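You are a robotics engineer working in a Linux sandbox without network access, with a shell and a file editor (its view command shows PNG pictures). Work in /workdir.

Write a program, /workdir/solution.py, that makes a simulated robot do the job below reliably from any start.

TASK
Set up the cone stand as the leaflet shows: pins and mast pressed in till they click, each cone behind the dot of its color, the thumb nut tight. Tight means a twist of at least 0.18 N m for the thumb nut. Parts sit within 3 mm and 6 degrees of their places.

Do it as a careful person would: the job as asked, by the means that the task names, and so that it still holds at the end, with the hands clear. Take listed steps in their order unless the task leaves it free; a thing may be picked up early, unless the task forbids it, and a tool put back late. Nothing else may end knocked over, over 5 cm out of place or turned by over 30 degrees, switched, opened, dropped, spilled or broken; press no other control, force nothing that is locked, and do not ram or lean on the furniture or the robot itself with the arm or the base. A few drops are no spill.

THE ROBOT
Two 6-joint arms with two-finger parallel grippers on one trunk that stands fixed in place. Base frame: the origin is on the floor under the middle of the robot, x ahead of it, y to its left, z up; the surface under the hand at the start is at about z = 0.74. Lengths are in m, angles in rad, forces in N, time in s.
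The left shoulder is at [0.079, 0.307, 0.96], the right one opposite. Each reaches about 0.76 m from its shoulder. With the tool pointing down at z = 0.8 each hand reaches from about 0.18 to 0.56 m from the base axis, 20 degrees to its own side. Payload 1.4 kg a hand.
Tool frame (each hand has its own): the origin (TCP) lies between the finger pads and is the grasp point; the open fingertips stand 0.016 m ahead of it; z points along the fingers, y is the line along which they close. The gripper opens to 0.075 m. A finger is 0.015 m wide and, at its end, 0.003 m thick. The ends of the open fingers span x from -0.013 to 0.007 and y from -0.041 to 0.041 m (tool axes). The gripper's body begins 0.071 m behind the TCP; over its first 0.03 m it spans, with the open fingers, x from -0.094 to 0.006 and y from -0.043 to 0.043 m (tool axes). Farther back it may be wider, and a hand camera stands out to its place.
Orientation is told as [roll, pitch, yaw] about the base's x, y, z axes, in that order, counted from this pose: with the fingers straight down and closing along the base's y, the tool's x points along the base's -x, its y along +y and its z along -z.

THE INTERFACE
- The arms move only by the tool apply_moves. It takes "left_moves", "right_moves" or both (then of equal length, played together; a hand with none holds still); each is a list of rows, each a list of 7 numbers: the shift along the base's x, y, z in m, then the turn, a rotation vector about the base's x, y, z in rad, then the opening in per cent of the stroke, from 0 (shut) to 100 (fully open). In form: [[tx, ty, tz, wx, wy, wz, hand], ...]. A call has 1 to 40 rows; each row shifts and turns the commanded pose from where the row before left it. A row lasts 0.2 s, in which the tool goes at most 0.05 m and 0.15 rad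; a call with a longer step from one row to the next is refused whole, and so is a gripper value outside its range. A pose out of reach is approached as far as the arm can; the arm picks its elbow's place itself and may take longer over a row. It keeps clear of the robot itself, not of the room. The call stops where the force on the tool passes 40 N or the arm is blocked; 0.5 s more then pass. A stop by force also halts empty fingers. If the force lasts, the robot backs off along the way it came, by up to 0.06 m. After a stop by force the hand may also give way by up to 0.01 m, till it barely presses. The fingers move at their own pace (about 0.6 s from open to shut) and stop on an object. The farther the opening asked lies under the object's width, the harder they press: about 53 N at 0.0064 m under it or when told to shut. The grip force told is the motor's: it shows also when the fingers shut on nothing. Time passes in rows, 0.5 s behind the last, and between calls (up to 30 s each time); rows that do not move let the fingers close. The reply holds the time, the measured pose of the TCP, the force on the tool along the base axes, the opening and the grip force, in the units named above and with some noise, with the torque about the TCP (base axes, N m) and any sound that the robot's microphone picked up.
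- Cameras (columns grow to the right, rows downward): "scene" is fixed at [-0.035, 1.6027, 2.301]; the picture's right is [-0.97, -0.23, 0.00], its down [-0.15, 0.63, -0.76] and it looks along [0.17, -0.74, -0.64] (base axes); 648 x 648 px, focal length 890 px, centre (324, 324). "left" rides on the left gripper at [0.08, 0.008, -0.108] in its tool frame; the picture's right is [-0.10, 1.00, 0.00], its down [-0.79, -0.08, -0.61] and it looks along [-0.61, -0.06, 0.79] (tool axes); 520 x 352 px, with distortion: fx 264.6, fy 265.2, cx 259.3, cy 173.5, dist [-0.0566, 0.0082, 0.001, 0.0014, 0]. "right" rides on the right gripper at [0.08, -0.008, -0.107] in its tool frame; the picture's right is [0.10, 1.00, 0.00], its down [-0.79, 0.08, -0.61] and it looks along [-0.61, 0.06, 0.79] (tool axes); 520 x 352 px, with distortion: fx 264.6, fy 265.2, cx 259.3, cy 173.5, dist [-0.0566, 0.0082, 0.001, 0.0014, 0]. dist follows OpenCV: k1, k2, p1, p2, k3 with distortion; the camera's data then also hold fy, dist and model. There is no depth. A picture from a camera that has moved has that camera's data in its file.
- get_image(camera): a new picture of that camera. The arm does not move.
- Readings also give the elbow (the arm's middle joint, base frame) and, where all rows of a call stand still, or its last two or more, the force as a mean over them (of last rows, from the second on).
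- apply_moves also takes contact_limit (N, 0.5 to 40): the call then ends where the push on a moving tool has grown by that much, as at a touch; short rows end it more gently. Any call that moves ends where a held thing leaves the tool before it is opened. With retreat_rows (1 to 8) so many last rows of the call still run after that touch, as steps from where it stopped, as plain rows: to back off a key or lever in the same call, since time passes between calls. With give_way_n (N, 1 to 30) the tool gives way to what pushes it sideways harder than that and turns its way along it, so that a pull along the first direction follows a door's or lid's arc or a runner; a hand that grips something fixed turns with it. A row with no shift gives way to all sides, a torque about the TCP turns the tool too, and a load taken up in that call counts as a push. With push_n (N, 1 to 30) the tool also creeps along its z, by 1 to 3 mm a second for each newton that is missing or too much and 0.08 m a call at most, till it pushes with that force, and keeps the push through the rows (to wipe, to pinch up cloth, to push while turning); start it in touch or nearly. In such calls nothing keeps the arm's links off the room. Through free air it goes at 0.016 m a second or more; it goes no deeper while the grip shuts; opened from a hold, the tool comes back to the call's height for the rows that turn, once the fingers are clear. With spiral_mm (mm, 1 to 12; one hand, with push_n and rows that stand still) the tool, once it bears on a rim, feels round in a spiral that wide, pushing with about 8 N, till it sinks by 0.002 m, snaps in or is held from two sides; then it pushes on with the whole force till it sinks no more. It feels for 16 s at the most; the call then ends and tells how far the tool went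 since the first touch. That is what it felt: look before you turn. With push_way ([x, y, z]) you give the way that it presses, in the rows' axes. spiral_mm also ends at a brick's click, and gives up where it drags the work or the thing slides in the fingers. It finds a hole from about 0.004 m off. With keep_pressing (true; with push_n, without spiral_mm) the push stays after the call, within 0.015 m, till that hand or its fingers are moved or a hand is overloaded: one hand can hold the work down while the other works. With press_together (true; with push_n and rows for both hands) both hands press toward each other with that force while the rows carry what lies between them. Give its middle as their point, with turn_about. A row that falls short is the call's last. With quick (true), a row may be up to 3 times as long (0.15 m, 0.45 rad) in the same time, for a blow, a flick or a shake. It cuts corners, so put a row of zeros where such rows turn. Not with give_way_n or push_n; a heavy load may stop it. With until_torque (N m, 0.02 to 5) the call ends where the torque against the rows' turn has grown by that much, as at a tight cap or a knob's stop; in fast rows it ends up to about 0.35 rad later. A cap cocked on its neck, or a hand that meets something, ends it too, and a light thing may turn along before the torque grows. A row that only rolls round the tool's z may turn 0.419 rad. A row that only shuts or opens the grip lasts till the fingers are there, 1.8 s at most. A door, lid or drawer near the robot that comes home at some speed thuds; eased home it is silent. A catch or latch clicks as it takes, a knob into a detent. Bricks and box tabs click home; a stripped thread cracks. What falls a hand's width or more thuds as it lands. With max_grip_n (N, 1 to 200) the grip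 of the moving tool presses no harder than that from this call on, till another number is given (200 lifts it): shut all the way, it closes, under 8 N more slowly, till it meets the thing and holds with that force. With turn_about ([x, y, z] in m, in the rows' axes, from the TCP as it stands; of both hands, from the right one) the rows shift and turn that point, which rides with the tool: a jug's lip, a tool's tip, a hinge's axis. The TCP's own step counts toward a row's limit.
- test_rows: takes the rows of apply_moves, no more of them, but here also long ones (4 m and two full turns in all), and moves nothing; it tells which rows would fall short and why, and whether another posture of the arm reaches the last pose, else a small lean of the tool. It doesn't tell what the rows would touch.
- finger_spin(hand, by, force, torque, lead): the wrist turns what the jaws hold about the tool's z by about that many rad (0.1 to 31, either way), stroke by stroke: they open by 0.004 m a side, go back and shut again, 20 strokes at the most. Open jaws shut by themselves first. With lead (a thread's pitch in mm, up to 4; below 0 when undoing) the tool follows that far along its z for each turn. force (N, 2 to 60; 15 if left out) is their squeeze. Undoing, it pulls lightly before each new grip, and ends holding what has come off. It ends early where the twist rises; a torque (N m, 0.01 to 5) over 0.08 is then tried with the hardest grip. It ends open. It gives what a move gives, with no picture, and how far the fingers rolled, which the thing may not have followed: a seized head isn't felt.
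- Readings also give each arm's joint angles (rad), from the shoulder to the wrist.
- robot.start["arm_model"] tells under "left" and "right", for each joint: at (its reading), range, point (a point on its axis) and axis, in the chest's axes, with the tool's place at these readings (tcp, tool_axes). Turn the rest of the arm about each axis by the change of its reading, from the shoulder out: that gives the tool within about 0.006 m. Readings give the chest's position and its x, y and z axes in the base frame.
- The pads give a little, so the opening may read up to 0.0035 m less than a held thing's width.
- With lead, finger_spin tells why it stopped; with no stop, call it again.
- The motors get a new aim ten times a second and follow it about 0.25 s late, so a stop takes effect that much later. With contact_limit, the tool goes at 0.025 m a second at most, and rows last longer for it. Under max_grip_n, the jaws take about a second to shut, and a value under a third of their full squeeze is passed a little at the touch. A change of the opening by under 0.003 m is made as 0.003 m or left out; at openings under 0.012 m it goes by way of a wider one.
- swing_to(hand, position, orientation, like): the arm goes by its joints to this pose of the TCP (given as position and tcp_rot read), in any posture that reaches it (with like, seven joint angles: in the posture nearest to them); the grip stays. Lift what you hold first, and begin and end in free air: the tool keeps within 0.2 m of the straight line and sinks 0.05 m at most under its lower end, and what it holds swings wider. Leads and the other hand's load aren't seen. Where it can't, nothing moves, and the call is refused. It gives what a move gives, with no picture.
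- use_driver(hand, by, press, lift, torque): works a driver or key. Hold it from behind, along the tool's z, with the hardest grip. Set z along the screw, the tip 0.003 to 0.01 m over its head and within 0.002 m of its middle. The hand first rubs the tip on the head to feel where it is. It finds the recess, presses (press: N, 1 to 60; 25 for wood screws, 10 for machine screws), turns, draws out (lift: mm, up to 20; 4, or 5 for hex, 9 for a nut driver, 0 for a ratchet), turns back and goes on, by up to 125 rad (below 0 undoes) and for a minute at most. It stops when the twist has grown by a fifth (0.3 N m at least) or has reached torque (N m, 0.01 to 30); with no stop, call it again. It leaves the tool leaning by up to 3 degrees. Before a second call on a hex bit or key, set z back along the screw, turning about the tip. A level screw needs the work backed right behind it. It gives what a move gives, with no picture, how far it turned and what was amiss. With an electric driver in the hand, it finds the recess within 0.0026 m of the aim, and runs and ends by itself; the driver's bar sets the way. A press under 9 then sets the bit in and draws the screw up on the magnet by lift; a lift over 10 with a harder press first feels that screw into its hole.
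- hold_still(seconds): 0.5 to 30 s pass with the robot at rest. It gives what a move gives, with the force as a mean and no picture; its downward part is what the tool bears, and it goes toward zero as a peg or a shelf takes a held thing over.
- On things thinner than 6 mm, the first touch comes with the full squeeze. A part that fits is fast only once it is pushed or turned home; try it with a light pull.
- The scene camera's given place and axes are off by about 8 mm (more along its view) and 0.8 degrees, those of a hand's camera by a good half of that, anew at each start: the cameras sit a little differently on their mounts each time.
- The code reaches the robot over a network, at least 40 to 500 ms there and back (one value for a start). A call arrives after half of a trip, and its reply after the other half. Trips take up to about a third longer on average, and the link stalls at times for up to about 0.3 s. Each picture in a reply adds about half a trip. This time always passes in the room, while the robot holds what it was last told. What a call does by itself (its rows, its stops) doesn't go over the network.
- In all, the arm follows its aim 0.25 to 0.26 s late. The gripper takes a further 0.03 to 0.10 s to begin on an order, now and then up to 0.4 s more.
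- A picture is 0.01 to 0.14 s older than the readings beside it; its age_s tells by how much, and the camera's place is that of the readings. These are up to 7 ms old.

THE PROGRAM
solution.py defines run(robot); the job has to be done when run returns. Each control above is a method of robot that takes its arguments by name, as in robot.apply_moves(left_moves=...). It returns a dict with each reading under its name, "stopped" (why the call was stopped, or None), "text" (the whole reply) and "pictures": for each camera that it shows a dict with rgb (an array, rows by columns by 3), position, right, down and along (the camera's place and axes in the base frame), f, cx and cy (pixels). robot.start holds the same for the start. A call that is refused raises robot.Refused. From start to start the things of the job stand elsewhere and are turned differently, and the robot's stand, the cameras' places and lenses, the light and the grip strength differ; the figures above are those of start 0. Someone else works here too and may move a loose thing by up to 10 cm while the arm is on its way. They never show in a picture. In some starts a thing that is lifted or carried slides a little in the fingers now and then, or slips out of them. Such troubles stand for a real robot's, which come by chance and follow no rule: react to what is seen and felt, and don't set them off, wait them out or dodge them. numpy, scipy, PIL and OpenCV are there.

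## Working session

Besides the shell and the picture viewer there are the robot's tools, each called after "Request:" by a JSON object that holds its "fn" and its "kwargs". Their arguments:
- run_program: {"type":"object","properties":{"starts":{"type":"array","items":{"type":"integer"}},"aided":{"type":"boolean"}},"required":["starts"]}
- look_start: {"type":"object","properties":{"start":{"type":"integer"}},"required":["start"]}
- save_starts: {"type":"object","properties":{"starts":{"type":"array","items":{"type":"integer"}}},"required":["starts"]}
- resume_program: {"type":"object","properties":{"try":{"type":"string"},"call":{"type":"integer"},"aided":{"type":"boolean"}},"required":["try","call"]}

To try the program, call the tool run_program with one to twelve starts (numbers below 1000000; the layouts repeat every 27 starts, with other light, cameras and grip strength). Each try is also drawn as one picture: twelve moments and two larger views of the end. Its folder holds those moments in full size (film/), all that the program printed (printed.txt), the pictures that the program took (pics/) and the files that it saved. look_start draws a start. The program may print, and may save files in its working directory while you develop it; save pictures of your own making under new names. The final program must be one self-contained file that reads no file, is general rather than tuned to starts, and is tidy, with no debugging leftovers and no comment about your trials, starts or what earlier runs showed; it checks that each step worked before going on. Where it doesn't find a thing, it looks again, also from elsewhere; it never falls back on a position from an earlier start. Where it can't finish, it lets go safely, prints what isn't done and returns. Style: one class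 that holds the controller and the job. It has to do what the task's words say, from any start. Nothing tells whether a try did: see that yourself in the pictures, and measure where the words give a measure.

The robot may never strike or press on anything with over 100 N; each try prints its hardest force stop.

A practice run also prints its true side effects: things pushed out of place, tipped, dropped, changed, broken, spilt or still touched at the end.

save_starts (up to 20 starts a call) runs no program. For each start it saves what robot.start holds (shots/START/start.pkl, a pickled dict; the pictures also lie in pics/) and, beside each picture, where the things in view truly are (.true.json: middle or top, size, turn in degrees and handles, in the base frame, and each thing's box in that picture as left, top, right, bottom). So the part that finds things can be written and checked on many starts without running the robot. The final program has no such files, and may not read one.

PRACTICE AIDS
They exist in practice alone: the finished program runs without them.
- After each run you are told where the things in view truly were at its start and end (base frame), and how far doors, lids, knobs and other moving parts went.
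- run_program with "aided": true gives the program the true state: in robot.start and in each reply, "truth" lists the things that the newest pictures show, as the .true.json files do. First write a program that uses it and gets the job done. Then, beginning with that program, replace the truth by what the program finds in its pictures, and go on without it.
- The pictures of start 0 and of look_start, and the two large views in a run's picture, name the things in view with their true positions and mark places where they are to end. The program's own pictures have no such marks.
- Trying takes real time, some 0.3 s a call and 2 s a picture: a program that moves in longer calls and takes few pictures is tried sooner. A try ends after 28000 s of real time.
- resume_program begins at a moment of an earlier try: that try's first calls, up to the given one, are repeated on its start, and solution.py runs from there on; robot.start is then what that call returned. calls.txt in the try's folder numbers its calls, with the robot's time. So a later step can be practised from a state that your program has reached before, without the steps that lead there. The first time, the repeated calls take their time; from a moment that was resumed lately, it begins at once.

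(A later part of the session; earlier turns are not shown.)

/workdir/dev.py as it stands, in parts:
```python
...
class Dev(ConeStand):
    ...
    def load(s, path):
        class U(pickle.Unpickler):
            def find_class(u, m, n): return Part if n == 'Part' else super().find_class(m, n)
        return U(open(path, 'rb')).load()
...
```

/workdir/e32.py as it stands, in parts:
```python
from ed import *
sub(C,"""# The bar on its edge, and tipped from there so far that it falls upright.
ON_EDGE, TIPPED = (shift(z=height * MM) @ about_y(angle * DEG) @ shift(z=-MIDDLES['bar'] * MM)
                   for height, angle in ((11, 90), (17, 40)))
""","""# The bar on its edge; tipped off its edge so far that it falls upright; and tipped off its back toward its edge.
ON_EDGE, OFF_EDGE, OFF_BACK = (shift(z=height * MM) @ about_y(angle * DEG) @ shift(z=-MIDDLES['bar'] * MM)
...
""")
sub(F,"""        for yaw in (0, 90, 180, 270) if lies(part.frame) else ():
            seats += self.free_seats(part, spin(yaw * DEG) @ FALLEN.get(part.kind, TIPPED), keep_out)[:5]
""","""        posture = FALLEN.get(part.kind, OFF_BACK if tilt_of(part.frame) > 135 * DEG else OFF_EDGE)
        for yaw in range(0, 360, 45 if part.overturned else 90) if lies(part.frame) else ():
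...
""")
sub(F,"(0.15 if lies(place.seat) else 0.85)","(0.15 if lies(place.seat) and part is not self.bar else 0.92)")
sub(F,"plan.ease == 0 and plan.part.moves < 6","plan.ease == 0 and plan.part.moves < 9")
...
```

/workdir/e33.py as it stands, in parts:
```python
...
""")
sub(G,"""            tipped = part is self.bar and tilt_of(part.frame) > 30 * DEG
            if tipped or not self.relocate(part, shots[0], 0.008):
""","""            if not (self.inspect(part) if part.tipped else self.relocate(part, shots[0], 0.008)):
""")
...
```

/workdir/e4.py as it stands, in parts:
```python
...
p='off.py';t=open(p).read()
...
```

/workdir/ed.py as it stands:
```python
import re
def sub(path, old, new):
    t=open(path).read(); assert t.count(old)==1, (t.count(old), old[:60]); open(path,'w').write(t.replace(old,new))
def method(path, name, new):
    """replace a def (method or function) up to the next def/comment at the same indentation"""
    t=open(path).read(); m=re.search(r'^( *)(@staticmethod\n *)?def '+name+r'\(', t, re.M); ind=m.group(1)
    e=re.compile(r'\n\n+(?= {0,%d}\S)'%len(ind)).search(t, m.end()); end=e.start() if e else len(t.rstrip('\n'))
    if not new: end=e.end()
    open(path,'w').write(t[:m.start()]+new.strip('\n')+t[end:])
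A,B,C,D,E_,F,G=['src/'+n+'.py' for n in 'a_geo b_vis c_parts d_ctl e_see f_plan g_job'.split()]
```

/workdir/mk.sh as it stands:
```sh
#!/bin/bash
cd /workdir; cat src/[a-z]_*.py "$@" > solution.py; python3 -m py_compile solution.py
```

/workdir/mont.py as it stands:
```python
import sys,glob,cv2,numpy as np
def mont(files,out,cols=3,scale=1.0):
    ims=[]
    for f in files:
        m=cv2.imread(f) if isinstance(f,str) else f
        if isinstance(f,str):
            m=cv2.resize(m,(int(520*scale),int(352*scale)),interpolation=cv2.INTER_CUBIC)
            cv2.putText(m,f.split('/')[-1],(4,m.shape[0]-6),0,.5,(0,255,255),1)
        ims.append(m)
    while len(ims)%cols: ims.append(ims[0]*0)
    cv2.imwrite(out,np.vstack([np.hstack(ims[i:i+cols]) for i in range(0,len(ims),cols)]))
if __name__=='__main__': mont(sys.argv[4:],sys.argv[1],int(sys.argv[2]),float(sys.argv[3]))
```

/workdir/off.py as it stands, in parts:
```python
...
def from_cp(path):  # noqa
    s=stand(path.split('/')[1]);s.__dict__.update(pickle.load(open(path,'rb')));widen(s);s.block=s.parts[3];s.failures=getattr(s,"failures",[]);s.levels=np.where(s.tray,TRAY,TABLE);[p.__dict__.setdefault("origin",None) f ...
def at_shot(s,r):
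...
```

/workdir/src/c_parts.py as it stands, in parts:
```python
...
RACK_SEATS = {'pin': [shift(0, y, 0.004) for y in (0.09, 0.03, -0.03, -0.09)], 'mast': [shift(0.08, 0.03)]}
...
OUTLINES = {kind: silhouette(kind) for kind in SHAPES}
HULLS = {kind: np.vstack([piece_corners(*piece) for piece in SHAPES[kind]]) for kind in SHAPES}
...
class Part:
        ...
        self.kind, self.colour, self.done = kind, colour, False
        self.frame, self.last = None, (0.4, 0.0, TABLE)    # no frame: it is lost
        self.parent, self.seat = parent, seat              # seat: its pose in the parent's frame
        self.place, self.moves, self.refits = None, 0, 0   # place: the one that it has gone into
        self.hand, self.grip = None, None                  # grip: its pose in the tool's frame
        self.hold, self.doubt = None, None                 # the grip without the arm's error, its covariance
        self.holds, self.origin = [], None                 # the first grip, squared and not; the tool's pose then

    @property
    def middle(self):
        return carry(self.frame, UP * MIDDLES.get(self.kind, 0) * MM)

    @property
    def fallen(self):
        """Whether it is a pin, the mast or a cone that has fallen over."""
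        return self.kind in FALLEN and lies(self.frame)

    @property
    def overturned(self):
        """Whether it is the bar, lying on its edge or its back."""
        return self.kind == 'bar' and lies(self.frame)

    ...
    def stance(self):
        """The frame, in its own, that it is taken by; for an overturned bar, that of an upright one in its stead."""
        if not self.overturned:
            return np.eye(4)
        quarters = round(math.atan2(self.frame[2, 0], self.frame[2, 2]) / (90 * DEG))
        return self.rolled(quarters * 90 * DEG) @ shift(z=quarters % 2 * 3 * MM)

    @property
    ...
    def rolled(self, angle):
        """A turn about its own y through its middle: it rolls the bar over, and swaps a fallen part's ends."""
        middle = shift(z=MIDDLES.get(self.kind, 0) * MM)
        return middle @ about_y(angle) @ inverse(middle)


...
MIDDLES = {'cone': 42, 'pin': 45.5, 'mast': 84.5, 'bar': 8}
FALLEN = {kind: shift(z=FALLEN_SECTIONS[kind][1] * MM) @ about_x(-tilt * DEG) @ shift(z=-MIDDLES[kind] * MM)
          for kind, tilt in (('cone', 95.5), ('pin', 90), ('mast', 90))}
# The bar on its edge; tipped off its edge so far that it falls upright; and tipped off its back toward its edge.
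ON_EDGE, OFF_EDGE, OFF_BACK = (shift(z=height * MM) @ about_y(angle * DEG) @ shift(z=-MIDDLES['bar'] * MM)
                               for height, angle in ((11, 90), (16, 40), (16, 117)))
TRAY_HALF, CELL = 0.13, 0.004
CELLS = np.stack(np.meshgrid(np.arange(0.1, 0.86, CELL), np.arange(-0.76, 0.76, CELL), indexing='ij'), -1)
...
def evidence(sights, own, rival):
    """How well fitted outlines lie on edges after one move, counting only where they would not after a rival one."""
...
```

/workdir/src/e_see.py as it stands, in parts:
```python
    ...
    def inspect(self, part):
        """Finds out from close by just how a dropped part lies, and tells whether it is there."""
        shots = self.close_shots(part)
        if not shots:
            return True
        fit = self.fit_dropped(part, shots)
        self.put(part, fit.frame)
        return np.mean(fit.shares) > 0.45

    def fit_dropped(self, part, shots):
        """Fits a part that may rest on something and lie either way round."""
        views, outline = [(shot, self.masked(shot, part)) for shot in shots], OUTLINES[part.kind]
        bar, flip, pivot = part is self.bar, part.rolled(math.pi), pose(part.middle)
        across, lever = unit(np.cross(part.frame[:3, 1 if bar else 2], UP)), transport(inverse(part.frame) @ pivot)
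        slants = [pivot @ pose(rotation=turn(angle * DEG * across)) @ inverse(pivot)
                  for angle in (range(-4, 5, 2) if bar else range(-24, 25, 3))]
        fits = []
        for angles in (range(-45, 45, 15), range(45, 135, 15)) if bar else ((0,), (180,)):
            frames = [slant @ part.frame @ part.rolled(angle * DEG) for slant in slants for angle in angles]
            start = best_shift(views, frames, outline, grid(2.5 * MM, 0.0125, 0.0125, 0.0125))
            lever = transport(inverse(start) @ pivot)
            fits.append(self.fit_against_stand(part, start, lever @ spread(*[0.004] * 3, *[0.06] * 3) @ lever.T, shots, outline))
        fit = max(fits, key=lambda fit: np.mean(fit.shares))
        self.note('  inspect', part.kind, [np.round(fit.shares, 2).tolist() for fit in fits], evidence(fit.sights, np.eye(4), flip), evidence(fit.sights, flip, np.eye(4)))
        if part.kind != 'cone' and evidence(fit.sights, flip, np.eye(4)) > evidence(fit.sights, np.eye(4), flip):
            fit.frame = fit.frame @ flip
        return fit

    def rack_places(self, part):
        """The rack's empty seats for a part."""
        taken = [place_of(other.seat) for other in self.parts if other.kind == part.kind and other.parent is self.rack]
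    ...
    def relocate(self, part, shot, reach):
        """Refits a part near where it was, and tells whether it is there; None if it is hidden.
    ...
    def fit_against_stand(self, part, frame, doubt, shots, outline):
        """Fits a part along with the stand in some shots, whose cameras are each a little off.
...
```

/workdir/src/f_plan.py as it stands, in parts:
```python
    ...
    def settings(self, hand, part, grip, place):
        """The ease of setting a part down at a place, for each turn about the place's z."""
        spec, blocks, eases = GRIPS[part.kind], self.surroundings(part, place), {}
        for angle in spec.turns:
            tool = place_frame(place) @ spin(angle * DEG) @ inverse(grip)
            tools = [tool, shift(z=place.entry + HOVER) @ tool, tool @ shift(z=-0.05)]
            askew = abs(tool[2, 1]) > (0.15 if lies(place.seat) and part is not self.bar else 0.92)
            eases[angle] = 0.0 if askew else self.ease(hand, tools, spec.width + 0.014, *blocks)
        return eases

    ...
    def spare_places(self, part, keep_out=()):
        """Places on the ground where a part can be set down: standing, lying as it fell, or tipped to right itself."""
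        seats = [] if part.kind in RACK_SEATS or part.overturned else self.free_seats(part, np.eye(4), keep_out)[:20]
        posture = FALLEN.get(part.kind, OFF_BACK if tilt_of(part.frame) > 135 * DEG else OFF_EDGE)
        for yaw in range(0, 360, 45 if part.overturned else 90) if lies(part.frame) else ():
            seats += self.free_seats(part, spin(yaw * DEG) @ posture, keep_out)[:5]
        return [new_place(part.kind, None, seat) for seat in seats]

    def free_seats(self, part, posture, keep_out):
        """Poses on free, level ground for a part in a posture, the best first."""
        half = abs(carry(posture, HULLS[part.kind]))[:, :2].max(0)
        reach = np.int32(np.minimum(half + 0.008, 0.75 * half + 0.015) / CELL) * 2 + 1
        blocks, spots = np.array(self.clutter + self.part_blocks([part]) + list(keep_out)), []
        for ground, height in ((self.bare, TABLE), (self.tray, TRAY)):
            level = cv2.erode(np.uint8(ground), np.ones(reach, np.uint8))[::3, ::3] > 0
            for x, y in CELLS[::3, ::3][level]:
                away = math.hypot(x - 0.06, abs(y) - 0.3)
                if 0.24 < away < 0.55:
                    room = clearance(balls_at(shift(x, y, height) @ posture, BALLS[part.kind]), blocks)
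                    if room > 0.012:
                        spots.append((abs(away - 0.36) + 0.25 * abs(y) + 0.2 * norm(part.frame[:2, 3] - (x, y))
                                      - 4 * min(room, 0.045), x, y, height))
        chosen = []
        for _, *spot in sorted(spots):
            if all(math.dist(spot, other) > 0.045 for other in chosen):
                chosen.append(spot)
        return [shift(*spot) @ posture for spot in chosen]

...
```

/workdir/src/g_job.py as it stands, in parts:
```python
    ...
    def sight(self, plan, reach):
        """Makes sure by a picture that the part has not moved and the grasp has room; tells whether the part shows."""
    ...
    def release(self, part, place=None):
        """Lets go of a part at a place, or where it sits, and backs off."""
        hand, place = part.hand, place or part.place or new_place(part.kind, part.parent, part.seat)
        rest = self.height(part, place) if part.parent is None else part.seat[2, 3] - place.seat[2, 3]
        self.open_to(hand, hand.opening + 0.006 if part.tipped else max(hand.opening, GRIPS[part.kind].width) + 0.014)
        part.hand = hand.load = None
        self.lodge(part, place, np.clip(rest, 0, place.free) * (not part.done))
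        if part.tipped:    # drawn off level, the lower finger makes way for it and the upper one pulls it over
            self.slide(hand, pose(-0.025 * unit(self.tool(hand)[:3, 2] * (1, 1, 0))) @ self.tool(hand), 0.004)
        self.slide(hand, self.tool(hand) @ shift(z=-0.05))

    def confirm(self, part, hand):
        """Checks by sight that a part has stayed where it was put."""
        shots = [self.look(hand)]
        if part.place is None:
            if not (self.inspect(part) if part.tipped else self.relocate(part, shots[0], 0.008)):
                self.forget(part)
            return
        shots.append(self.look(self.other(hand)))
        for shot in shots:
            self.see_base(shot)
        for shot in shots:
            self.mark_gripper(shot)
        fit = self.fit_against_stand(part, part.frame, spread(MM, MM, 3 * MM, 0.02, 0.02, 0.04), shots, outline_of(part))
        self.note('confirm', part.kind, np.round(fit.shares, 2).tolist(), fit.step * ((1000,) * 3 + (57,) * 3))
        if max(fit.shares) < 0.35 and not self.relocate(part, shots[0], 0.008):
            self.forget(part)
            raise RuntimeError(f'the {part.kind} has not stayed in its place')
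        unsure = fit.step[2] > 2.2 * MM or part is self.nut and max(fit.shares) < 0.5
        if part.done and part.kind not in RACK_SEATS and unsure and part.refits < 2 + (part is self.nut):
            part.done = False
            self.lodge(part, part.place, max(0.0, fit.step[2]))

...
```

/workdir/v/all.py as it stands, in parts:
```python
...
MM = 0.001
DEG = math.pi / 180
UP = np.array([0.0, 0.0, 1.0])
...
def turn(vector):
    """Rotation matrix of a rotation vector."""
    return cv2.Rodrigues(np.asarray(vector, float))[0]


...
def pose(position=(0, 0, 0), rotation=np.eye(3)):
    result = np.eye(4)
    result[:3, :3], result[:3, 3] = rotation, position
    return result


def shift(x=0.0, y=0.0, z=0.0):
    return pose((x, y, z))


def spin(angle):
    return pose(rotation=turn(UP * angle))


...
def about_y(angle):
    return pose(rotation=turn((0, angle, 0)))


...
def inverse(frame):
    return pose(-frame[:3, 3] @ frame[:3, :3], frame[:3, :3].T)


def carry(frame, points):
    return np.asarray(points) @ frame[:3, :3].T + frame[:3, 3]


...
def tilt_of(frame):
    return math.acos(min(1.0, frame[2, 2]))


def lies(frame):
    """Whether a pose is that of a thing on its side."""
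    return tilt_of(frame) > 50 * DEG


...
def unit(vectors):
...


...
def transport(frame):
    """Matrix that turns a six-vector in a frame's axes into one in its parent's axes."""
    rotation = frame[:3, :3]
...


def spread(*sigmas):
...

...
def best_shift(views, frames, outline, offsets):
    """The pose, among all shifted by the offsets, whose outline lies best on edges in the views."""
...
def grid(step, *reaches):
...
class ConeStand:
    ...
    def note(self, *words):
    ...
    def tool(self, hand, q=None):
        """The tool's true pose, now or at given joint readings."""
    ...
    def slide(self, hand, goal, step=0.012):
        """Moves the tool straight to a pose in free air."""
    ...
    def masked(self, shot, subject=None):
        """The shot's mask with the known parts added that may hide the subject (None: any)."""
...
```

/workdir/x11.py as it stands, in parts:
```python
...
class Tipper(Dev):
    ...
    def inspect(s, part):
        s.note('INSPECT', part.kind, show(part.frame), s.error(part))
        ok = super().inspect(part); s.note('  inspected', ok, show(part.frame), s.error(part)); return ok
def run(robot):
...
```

```bash
cd /workdir; grep -v "checkpoint\|  fit \|lookouts\|wide\|stroke" runs/039_start243/log.txt | sed -n '/GRASP/,$p' | cut -c1-190 | head -26; grep -h -A1 "  inspect bar" runs/039_*/log.txt runs/038_start2[34]0/log.txt | grep -v "^--" | cut -c1-150 | paste - - | sed 's/\[[0-9]* t[0-9]*\]//g; s/inspect bar//; s/inspected//' | cut -c1-190; cat vw.py | head -30
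```

```text
[65 t117] GRASP bar  right az 270 lean 15 follow 1 roll 0 past 0 ease 0.43 [ 301.3 -441.8  746.5] yaw 4.8 tilt 2.4
[74 t134]   shut 21.8
[76 t136] measure bar [0.95] marks 0/0 grip [-0.1  0.2  0.4 -0.2  0.9 -0.1]
[76 t136] DELIVER bar None [ 311.  -681.   752.4] yaw 45.0 tilt 63.0
[78 t142] measure bar [0.9] marks 0/0 grip [ 0.1 -0.6 -0.6 -0.2 -0.3 -0. ]
[78 t142]     at [-32.6  -2.3  15.8] ERR [-3.  -2.7  3.3] tilt 62.6/61
[81 t145] measure bar [0.9] marks 0/0 grip [ 0.   0.2  0.2  0.1 -0.  -0. ]
[81 t145]     at [-2.3 -1.7  3.8] ERR [-3.2 -2.1  3.8] tilt 62.7/61
[82 t146]   press 0 w0.0 aim -3.0 at [ 1.  -0.7  2.5] rot [-0.2  0.5 -0.4] F [-1.3  1.1  3. ]
[83 t148]   press 2 w0.8 aim -3.0 at [ 1.6 -0.5  2. ] rot [-0.2  0.7  0.1] F [-2.8  3.   5.8]
[88 t153] INSPECT bar [ 311.  -681.   752.4] yaw 45.0 tilt 63.0 ERR [10.9 14.4  8. ] tilt 63.0/0
[94 t168]   inspect bar [[0.51, 0.45, 0.92], [0.59, 0.98, 0.96]] 0.0 -2.2000000000000073
[94 t168]   inspected True [ 304.8 -688.1  759. ] yaw -134.3 tilt 178.4 ERR [-0.4  2.2  3. ] tilt 178.4/0
[94 t168]   placed False ERR [-0.4  2.2  3. ] tilt 178.4/0
[94 t168] GRASP bar  right az 270 lean 15 follow 1 roll 0 past 0 ease 0.67 [ 304.8 -688.1  759. ] yaw -134.3 tilt 178.4
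[104 t209]   shut 21.8
[106 t211] measure bar [0.92] marks 0/0 grip [-0.3  0.4 -0.  -0.4 -0.2  0.4]
[106 t211] DELIVER bar None [ 248.9 -640.   759.6] yaw 180.0 tilt 117.0
[108 t217] measure bar [0.92] marks 0/0 grip [-0.1  0.6  1.5 -0.3  0.3 -0. ]
[108 t217]     at [-32.9   0.9 -14.9] ERR [ 1.5 -0.7  3.1] tilt 117.1/63
[111 t220] measure bar [0.89] marks 0/0 grip [ 0.   0.6 -0.5 -0.1  0.3 -0. ]
[111 t220]     at [-1.9 -0.3 -2.1] ERR [-0.1  0.2  3.7] tilt 117.2/63
[112 t222]   press 0 w0.0 aim -3.0 at [ 1.1 -1.5  3.1] rot [ 0.1 -0.5 -0.3] F [-0.7  3.1  5.4]
[113 t223]   press 2 w0.8 aim -3.0 at [ 0.7 -2.2  1.9] rot [ 0.  -0.7 -0.1] F [ 1.  -0.2  2. ]
[117 t229]    >> heard: thud
[118 t229] INSPECT bar [ 248.9 -640.   759.6] yaw 180.0 tilt 117.0 ERR [365.9 150.4 613. ] tilt 117.0/89
    [[0.53, 0.59, 0.68], [0.91, 1.0, 0.95]] 1.2 112.4	    True [ 423.5 -470.2  746. ] yaw -134.6 tilt 2.4 ERR [-0.2 -1.   1.9] tilt 2.4/3
    [[0.18, 0.58, 0.91], [0.69, 1.0, 0.99]] 4.199999999999999 121.4	    True [ 353.6 -544.   743.8] yaw 45.9 tilt 1.1 ERR [-0.7  0.4  3.8] tilt 1.1/0
    [[0.17, 0.56, 0.66], [0.19, 0.72, 0.05]] -21.400000000000006 -26.000000000000004	    True [ 346.7 -558.9  746.5] yaw -132.9 tilt 100.1 ERR [ 9.7 15.1 -2.9] tilt 100.1/0
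    [[0.96, 0.95, 0.97], [0.64, 0.66, 0.44]] 127.8 1.2	    True [ 425.  -551.8  743. ] yaw 53.4 tilt 1.3 ERR [ 0.9 -0.2  3. ] tilt 1.3/0
    [[0.64, 0.51, 0.56], [0.2, 0.98, 0.9]] 0.0 -47.800000000000004	    True [ 259.3 -638.8  757.1] yaw -134.4 tilt 176.2 ERR [-0.1  3.6  1.1] tilt 176.2/0
    [[0.01, 0.02, 0.52], [0.01, 0.02, 0.55]] -0.4 -55.800000000000004	    False [ 215.8 -614.8  758.8] yaw 179.3 tilt 122.0 ERR [263.  117.9 743.6] tilt 122.0/90
    [[0.51, 0.45, 0.92], [0.59, 0.98, 0.96]] 0.0 -2.2000000000000073	    True [ 304.8 -688.1  759. ] yaw -134.3 tilt 178.4 ERR [-0.4  2.2  3. ] tilt 178.4/0
    [[0.04, 0.12, 0.09], [0.11, 0.11, 0.08]] -39.6 -25.6	    False [ 264.9 -628.4  765.3] yaw 4.8 tilt 56.6 ERR [609.5 343.4 758.7] tilt 56.6/90
    [[0.96, 0.69, 0.96], [0.96, 0.57, 0.99]] 134.8 0.0	    True [ 282.3 -579.2  742.5] yaw 45.2 tilt 1.9 ERR [-3.5  1.8  2.5] tilt 1.9/0
    [[0.22, 0.5, 0.78], [0.3, 0.95, 1.0]] 0.0 26.599999999999994	    True [ 268.7 -603.   740.3] yaw 45.6 tilt 1.8 ERR [-2.4  3.1  0.3] tilt 1.8/0
    [[0.53, 0.2, 0.92], [0.32, 0.94, 1.0]] -0.4 35.8	    True [ 267.3 -593.6  740.3] yaw 45.2 tilt 1.9 ERR [-2.6  3.6  0.2] tilt 1.9/0
    [[0.16, 0.21, 0.92], [0.36, 0.78, 1.0]] 0.0 17.399999999999995	    True [ 269.3 -588.9  742. ] yaw 46.4 tilt 1.9 ERR [-3.6  4.3  2. ] tilt 1.9/0
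    [[0.58, 0.37, 0.3], [0.46, 0.44, 0.57]] -1.2000000000000002 -38.800000000000004	    True [ 482.4 -652.6  726.9] yaw -47.3 tilt 47.3 ERR [ 64.   48.2 -15.7] tilt 47.3/0
    [[0.98, 0.93, 0.98], [0.64, 0.88, 0.68]] 119.19999999999999 0.0	    True [ 257.9 -642.   743.9] yaw 47.4 tilt 1.6 ERR [-3.2 -3.   3.9] tilt 1.6/0
    [[0.97, 0.96, 0.98], [0.79, 0.56, 0.6]] 135.0 1.7999999999999998	    True [ 270.1 -654.1  745.2] yaw 45.4 tilt 1.3 ERR [-2.9 -2.1  5.2] tilt 1.3/0
    [[0.99, 0.94, 0.95], [0.56, 0.71, 0.94]] 116.80000000000001 0.0	    True [ 272.9 -649.9  745.3] yaw 45.9 tilt 1.0 ERR [-3.1 -2.   5.3] tilt 1.0/0
    [[0.75, 0.77, 0.76], [0.5, 0.79, 0.39]] -94.6 -0.4	    True [ 257.9 -644.6  760.1] yaw -134.9 tilt 178.5 ERR [-12.5   7.    4.1] tilt 178.5/0
    [[0.99, 0.96, 0.47], [0.48, 0.63, 0.59]] 84.39999999999999 -2.4000000000000004	    True [ 216.6 -625.5  745.5] yaw -2.7 tilt 1.0 ERR [-3.5 -1.8  5.5] tilt 1.0/0
from off import *
# vw.py "RUN:[calls] RUN:[calls]" scale radius z cols: held part (red, as believed before the measure) in the shots taken at these calls
sc=float(sys.argv[2]) if len(sys.argv)>2 else 1;rad=int(sys.argv[3]) if len(sys.argv)>3 else 0;z=float(sys.argv[4])/1000 if len(sys.argv)>4 else 0;ims=[]
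for item in sys.argv[1].split():
  run,sel=item.split(':');sel=eval(sel);L=load(run)['shots'];s=from_cp(sorted(glob.glob(f'runs/{run}/cp_*'))[0])
  for r in L:
    if r['n'] not in sel: continue
    sh=at_shot(s,r);items=[];c=carry(s.tool(sh.hand),(0,0,0));hid=None
    for p in s.parts:
        if p.hand:
            items.append((s.tool(p.hand)@p.grip,OUTLINES[p.kind],(0,0,255)));c=carry(items[-1][0],UP*z)
            if p.hand is not sh.hand: p.frame=items[-1][0];hid=s.masked(sh,p)
        elif p.frame is not None and carry(inverse(sh.camera),place_of(p.frame))[2]>.03 and p.kind in r['tag']:
            items.append((p.frame,outline_of(p),(0,255,0)))
            if rad and not any(q.hand for q in s.parts): c=carry(p.frame,UP*z)
    if os.environ.get('MASK'):
        hid=sh.hidden if hid is None else hid;e=(hid>0)&~(cv2.erode(hid,np.ones((3,3),np.uint8))>0);sh.rgb[e]=sh.rgb[e]//2+(127,127,0)
    m=draw(sh,items,sc,(*project(sh,c),rad) if rad else None,hid);cv2.putText(m,f"{run[9:]}:{r['n']} {r['hand']} {r['tag']}",(4,16),0,.5,(0,255,255),1);ims.append(m)
mont(ims,'v/a.png',int(sys.argv[5]) if len(sys.argv)>5 else 3)
```

```bash
cd /workdir && cat > e34.py <<'EOF'
from ed import *
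sub(C,"""    @property
    def tipped(self):
        \"\"\"Whether it is the bar, set down so far tilted that it tips over.\"\"\"
        return self.kind == 'bar' and tilt_of(self.frame) > 30 * DEG

""","""    @property
    def roll(self):
        \"\"\"The turn about its own y that would bring it upright.\"\"\"
        return math.atan2(self.frame[2, 0], self.frame[2, 2])

""")
sub(C,"Whether it is the bar, lying on its edge or its back.","Whether it is the bar, lying on its edge.")
sub(C,"""        if not self.overturned:
            return np.eye(4)
        quarters = round(math.atan2(self.frame[2, 0], self.frame[2, 2]) / (90 * DEG))
        return self.rolled(quarters * 90 * DEG) @ shift(z=quarters % 2 * 3 * MM)
""","""        return self.rolled(math.copysign(90 * DEG, self.roll)) @ shift(z=3 * MM) if self.overturned else np.eye(4)
""")
sub(C,"""# The bar on its edge; tipped off its edge so far that it falls upright; and tipped off its back toward its edge.
ON_EDGE, OFF_EDGE, OFF_BACK = (shift(z=height * MM) @ about_y(angle * DEG) @ shift(z=-MIDDLES['bar'] * MM)
                               for height, angle in ((11, 90), (16, 40), (16, 117)))
""","""# The bar on its edge, and tipped from there so far that it falls upright.
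ON_EDGE, TIPPED = (shift(z=height * MM) @ about_y(angle * DEG) @ shift(z=-MIDDLES['bar'] * MM)
                   for height, angle in ((11, 90), (16, 38)))
""")
sub(F,"""        posture = FALLEN.get(part.kind, OFF_BACK if tilt_of(part.frame) > 135 * DEG else OFF_EDGE)
        for yaw in range(0, 360, 45 if part.overturned else 90) if lies(part.frame) else ():
            seats += self.free_seats(part, spin(yaw * DEG) @ posture, keep_out)[:5]
""","""        for yaw in (0, 90, 180, 270) if lies(part.frame) else ():
            seats += self.free_seats(part, spin(yaw * DEG) @ FALLEN.get(part.kind, TIPPED), keep_out)[:5]
""")
sub(F,"(0.15 if lies(place.seat) and part is not self.bar else 0.92)","(0.15 if lies(place.seat) else 0.85)")
sub(F,"half = abs(carry(posture, HULLS[part.kind]))[:, :2].max(0)","half = abs(carry(posture, HULLS[part.kind]))[:, :2].max(0) + 0.012 * part.overturned")
sub(G,"""hand.opening + 0.006 if part.tipped else max(hand.opening""","""max(hand.opening""")
sub(G,"""        if part.tipped:    # drawn off level, the lower finger makes way for it and the upper one pulls it over
            self.slide(hand, pose(-0.025 * unit(self.tool(hand)[:3, 2] * (1, 1, 0))) @ self.tool(hand), 0.004)
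""","")
sub(G,"""            if not (self.inspect(part) if part.tipped else self.relocate(part, shots[0], 0.008)):
""","""            tipped = part is self.bar and tilt_of(part.frame) > 30 * DEG
            if tipped or not self.relocate(part, shots[0], 0.008):
""")
method(E_,'fit_dropped','''
    def fit_dropped(self, part, shots):
        """Fits a part that may rest on something and lie either way round; the bar may lie flat or on either edge."""
        views, outline = [(shot, self.masked(shot, part)) for shot in shots], OUTLINES[part.kind]
        bar, flip, pivot = part is self.bar, part.rolled(math.pi), pose(part.middle)
        across = unit(np.cross(part.frame[:3, 1 if bar else 2], UP))
        slants = [pivot @ pose(rotation=turn(angle * DEG * across)) @ inverse(pivot)
                  for angle in (range(-4, 5, 2) if bar else range(-24, 25, 3))]
        lyings = [part.roll + DEG * np.add(edge, (-24, -12, 0, 12, 24)) for edge in (0, 90, -90)] if bar else [[0], [math.pi]]
        fits = []
        for angles in lyings:
            frames = [slant @ part.frame @ part.rolled(angle) for slant in slants for angle in angles]
            start = best_shift(views, frames, outline, grid(2.5 * MM, 0.01, 0.01, 0.015))
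            lever = transport(inverse(start) @ pivot)
            fits.append(self.fit_against_stand(part, start, lever @ spread(*[0.004] * 3, *[0.06] * 3) @ lever.T, shots, outline))
        fit = max(fits, key=lambda fit: sum(sight.hits - 0.6 * sight.count for sight in fit.sights) if bar else np.mean(fit.shares))
        self.note('  inspect', part.kind, [(np.round(fit.shares, 2).tolist(), round(sum(sight.hits - 0.6 * sight.count for sight in fit.sights))) for fit in fits])
        if part.kind in RACK_SEATS and evidence(fit.sights, flip, np.eye(4)) > evidence(fit.sights, np.eye(4), flip):
            fit.frame = fit.frame @ flip
        return fit
''')
EOF
python3 e34.py && cat > t65.py <<'EOF'
from off import *
# refit the inspections of dropped parts
for run in sys.argv[2:]:
    L=load(run)['shots'];cps=sorted(glob.glob(f'runs/{run}/cp_*'))
    if not cps: continue
    s=from_cp(cps[0]);k=0;txt=open(f'runs/{run}/log.txt').read().split('\n')
    marks=[(int(l[1:].split()[0]),l) for l in txt if 'inspected' in l];starts=[(int(l[1:].split()[0]),l.split()[3]) for l in txt if 'INSPECT' in l]
    for (a,kind),(b,l) in zip(starts,marks):
        if kind!=sys.argv[1]: continue
        R=[r for r in L if a<r['n']<=b and r['tag'].startswith('close')]
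        if not R: continue
        sh=[at_shot(s,r) for r in R];p=s.bar;t=time.time();out=[];s.note=lambda *a:out.append(a[2]);was=tilt_of(p.frame)/DEG
        f=s.fit_dropped(p,sh);print(run[:3],run[9:],b,f'start {was:.0f} now {tilt_of(f.frame)/DEG:.0f} true',l.split('/')[-1],[x[1] for x in out[0]],np.round(f.shares,2).tolist(),f'{time.time()-t:.0f}s')
EOF
(python3 t65.py bar $(cd runs; ls -d 037_*  038_start245 038_start230) > v/o1 &  python3 t65.py bar $(cd runs; ls -d 039_* 038_start240) > v/o2; wait); cat v/o1 v/o2
```

```text
Still running in the background as job /tmp/bash_jobs.1000/30a070deb861 (pid 9492).
```

```bash
cat /tmp/bash_jobs.1000/30a070deb861/stdout /tmp/bash_jobs.1000/30a070deb861/stderr | cut -c1-150; cd /workdir
```

```text
037 216 428 start 1 now 25 true 0 [0, 0, 0] [0.0] 5s
037 217 243 start 14 now 0 true 0 [560, 191, 96] [0.99, 0.91, 0.96] 44s
037 219 239 start 1 now 2 true 2 [598, 87, -3] [0.99, 0.97, 0.94] 45s
037 221 371 start 11 now 25 true 0 [0, 0, 0] [0.0] 7s
037 223 303 start 113 now 1 true 0 [25, -131, -92] [0.6, 0.59, 0.66] 45s
037 228 339 start 3 now 1 true 0 [583, 119, 122] [0.95, 0.98, 0.95] 44s
037 228 396 start 1 now 2 true 177 [401, 254, 128] [0.86, 0.85, 0.85] 45s
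037 233 483 start 3 now 1 true 0 [598, -164, 41] [0.99, 0.94, 0.98] 42s
037 236 484 start 1 now 0 true 0 [528, 118, 47] [0.99, 0.98, 0.85] 41s
038 230 98 start 1 now 84 true 0 [-200, -153, -369] [0.58, 0.41, 0.46] 43s
038 245 98 start 1 now 1 true 0 [601, 35, 41] [0.99, 0.96, 0.96] 45s
038 245 131 start 6 now 1 true 0 [590, 111, 117] [0.98, 0.96, 0.94] 47s
038 245 161 start 5 now 1 true 0 [591, 108, 125] [0.99, 0.96, 0.94] 46s
038 245 193 start 99 now 91 true 90 [95, 510, 405] [1.0, 0.97, 0.98] 43s
038 245 232 start 1 now 1 true 2 [565, 182, 92] [0.99, 0.95, 0.92] 45s
038 240 97 start 2 now 2 true 0 [562, 80, 38] [0.98, 0.93, 0.98] 45s
038 240 127 start 2 now 1 true 0 [587, 110, 124] [0.97, 0.96, 0.98] 45s
038 240 158 start 2 now 1 true 0 [584, 99, 131] [0.99, 0.94, 0.95] 45s
038 240 190 start 4 now 1 true 0 [241, 108, 78] [0.74, 0.75, 0.75] 45s
038 240 221 start 6 now 1 true 0 [550, -53, -21] [0.99, 0.97, 0.9] 43s
039 237 93 start 63 now 16 true 3 [-153, -231, -154] [0.42, 0.56, 0.5] 44s
039 237 121 start 63 now 1 true 0 [421, 20, 22] [0.75, 0.98, 0.92] 43s
039 237 150 start 63 now 101 true 0 [-456, -378, -403] [0.21, 0.12, 0.66] 42s
039 237 203 start 5 now 1 true 0 [583, 107, 113] [0.96, 0.95, 0.97] 46s
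039 240 95 start 63 now 81 true 0 [-145, 19, -98] [0.56, 0.56, 0.72] 47s
039 240 123 start 117 now 111 true 90 [-577, -572, -553] [0.02, 0.03, 0.53] 41s
039 243 94 start 63 now 109 true 0 [-128, -46, -35] [0.44, 0.6, 0.68] 45s
039 243 124 start 117 now 64 true 90 [-864, -590, -726] [0.08, 0.13, 0.08] 44s
039 247 92 start 63 now 2 true 0 [377, 101, 91] [0.96, 0.61, 0.96] 44s
039 247 118 start 63 now 1 true 0 [116, -125, -179] [0.33, 0.84, 0.93] 43s
039 247 145 start 63 now 1 true 0 [132, -2, -77] [0.32, 0.86, 0.95] 43s
039 247 173 start 63 now 1 true 0 [141, -101, -107] [0.38, 0.83, 0.93] 44s
```

```bash
cd /workdir && ./mk.sh dev.py && python3 -c "import ast;ast.parse(open('solution.py').read())" && rm -rf old/src_040 && cp -r src old/src_040 && cat sm.py && df -h . | tail -1 && du -sh runs
```

```text
import sys,re,glob
# one line per delivery: strokes, measures, presses; troubles in full
for run in sorted(sum([glob.glob(f'runs/{a}') for a in sys.argv[1:]],[]),key=lambda r:(r[5:8],int(r.split('start')[1]))):
    print('==',run[5:]);cur=None;out=[]
    def flush():
        global cur
        if cur: out.append(f"{cur['k']}@{cur['n']}:m{cur['m']}p{cur['p']}"+(f"w{cur['w']}" if cur['w'] else '')+cur['e'])
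        cur=None
    lastpress=False
    for l in open(run+'/log.txt'):
        m=re.match(r'\[(\d+) t(\d+)\] *(.*)',l)
        if not m: continue
        n,t,x=m.groups()
        if x.startswith('GRASP'): flush();w=x.split();cur=dict(k=w[1][:4]+('L' if 'left' in w else 'R')+w[w.index('lean')+1],n=n,m=0,p=0,w=0,e='')
        elif x.startswith('DELIVER') and not cur: cur=dict(k='+'+x.split()[1][:4],n=n,m=0,p=0,w=0,e='')
        if x.startswith('DELIVER') and 'None' in x: cur['e']+='>ground'
        if cur and x.startswith('measure'): cur['m']+=1;cur['p']+=lastpress
        if cur and x.startswith('swing'): cur['w']+=1
        if not x.startswith(('wide','fit','>>')): lastpress=x.startswith('press')
        if x.startswith(('TROUBLE','CRASH')) and 'Stop()' not in x: flush();out.append(f"\n   !{n} t{t} "+re.sub(r"RuntimeError|'|; the commanded pose is now the measured one|:\d+",'',x[8:])[:170]+'\n  ')
        if x.startswith('>>') and 'heard' in x and 'snap' not in x: out.append(f'<{n} {x[3:40]}>')
    flush();print('  ',' '.join(out),'end t',t)
/dev/vda        252G  9.9G   72G  13% /
8.4G	runs
```

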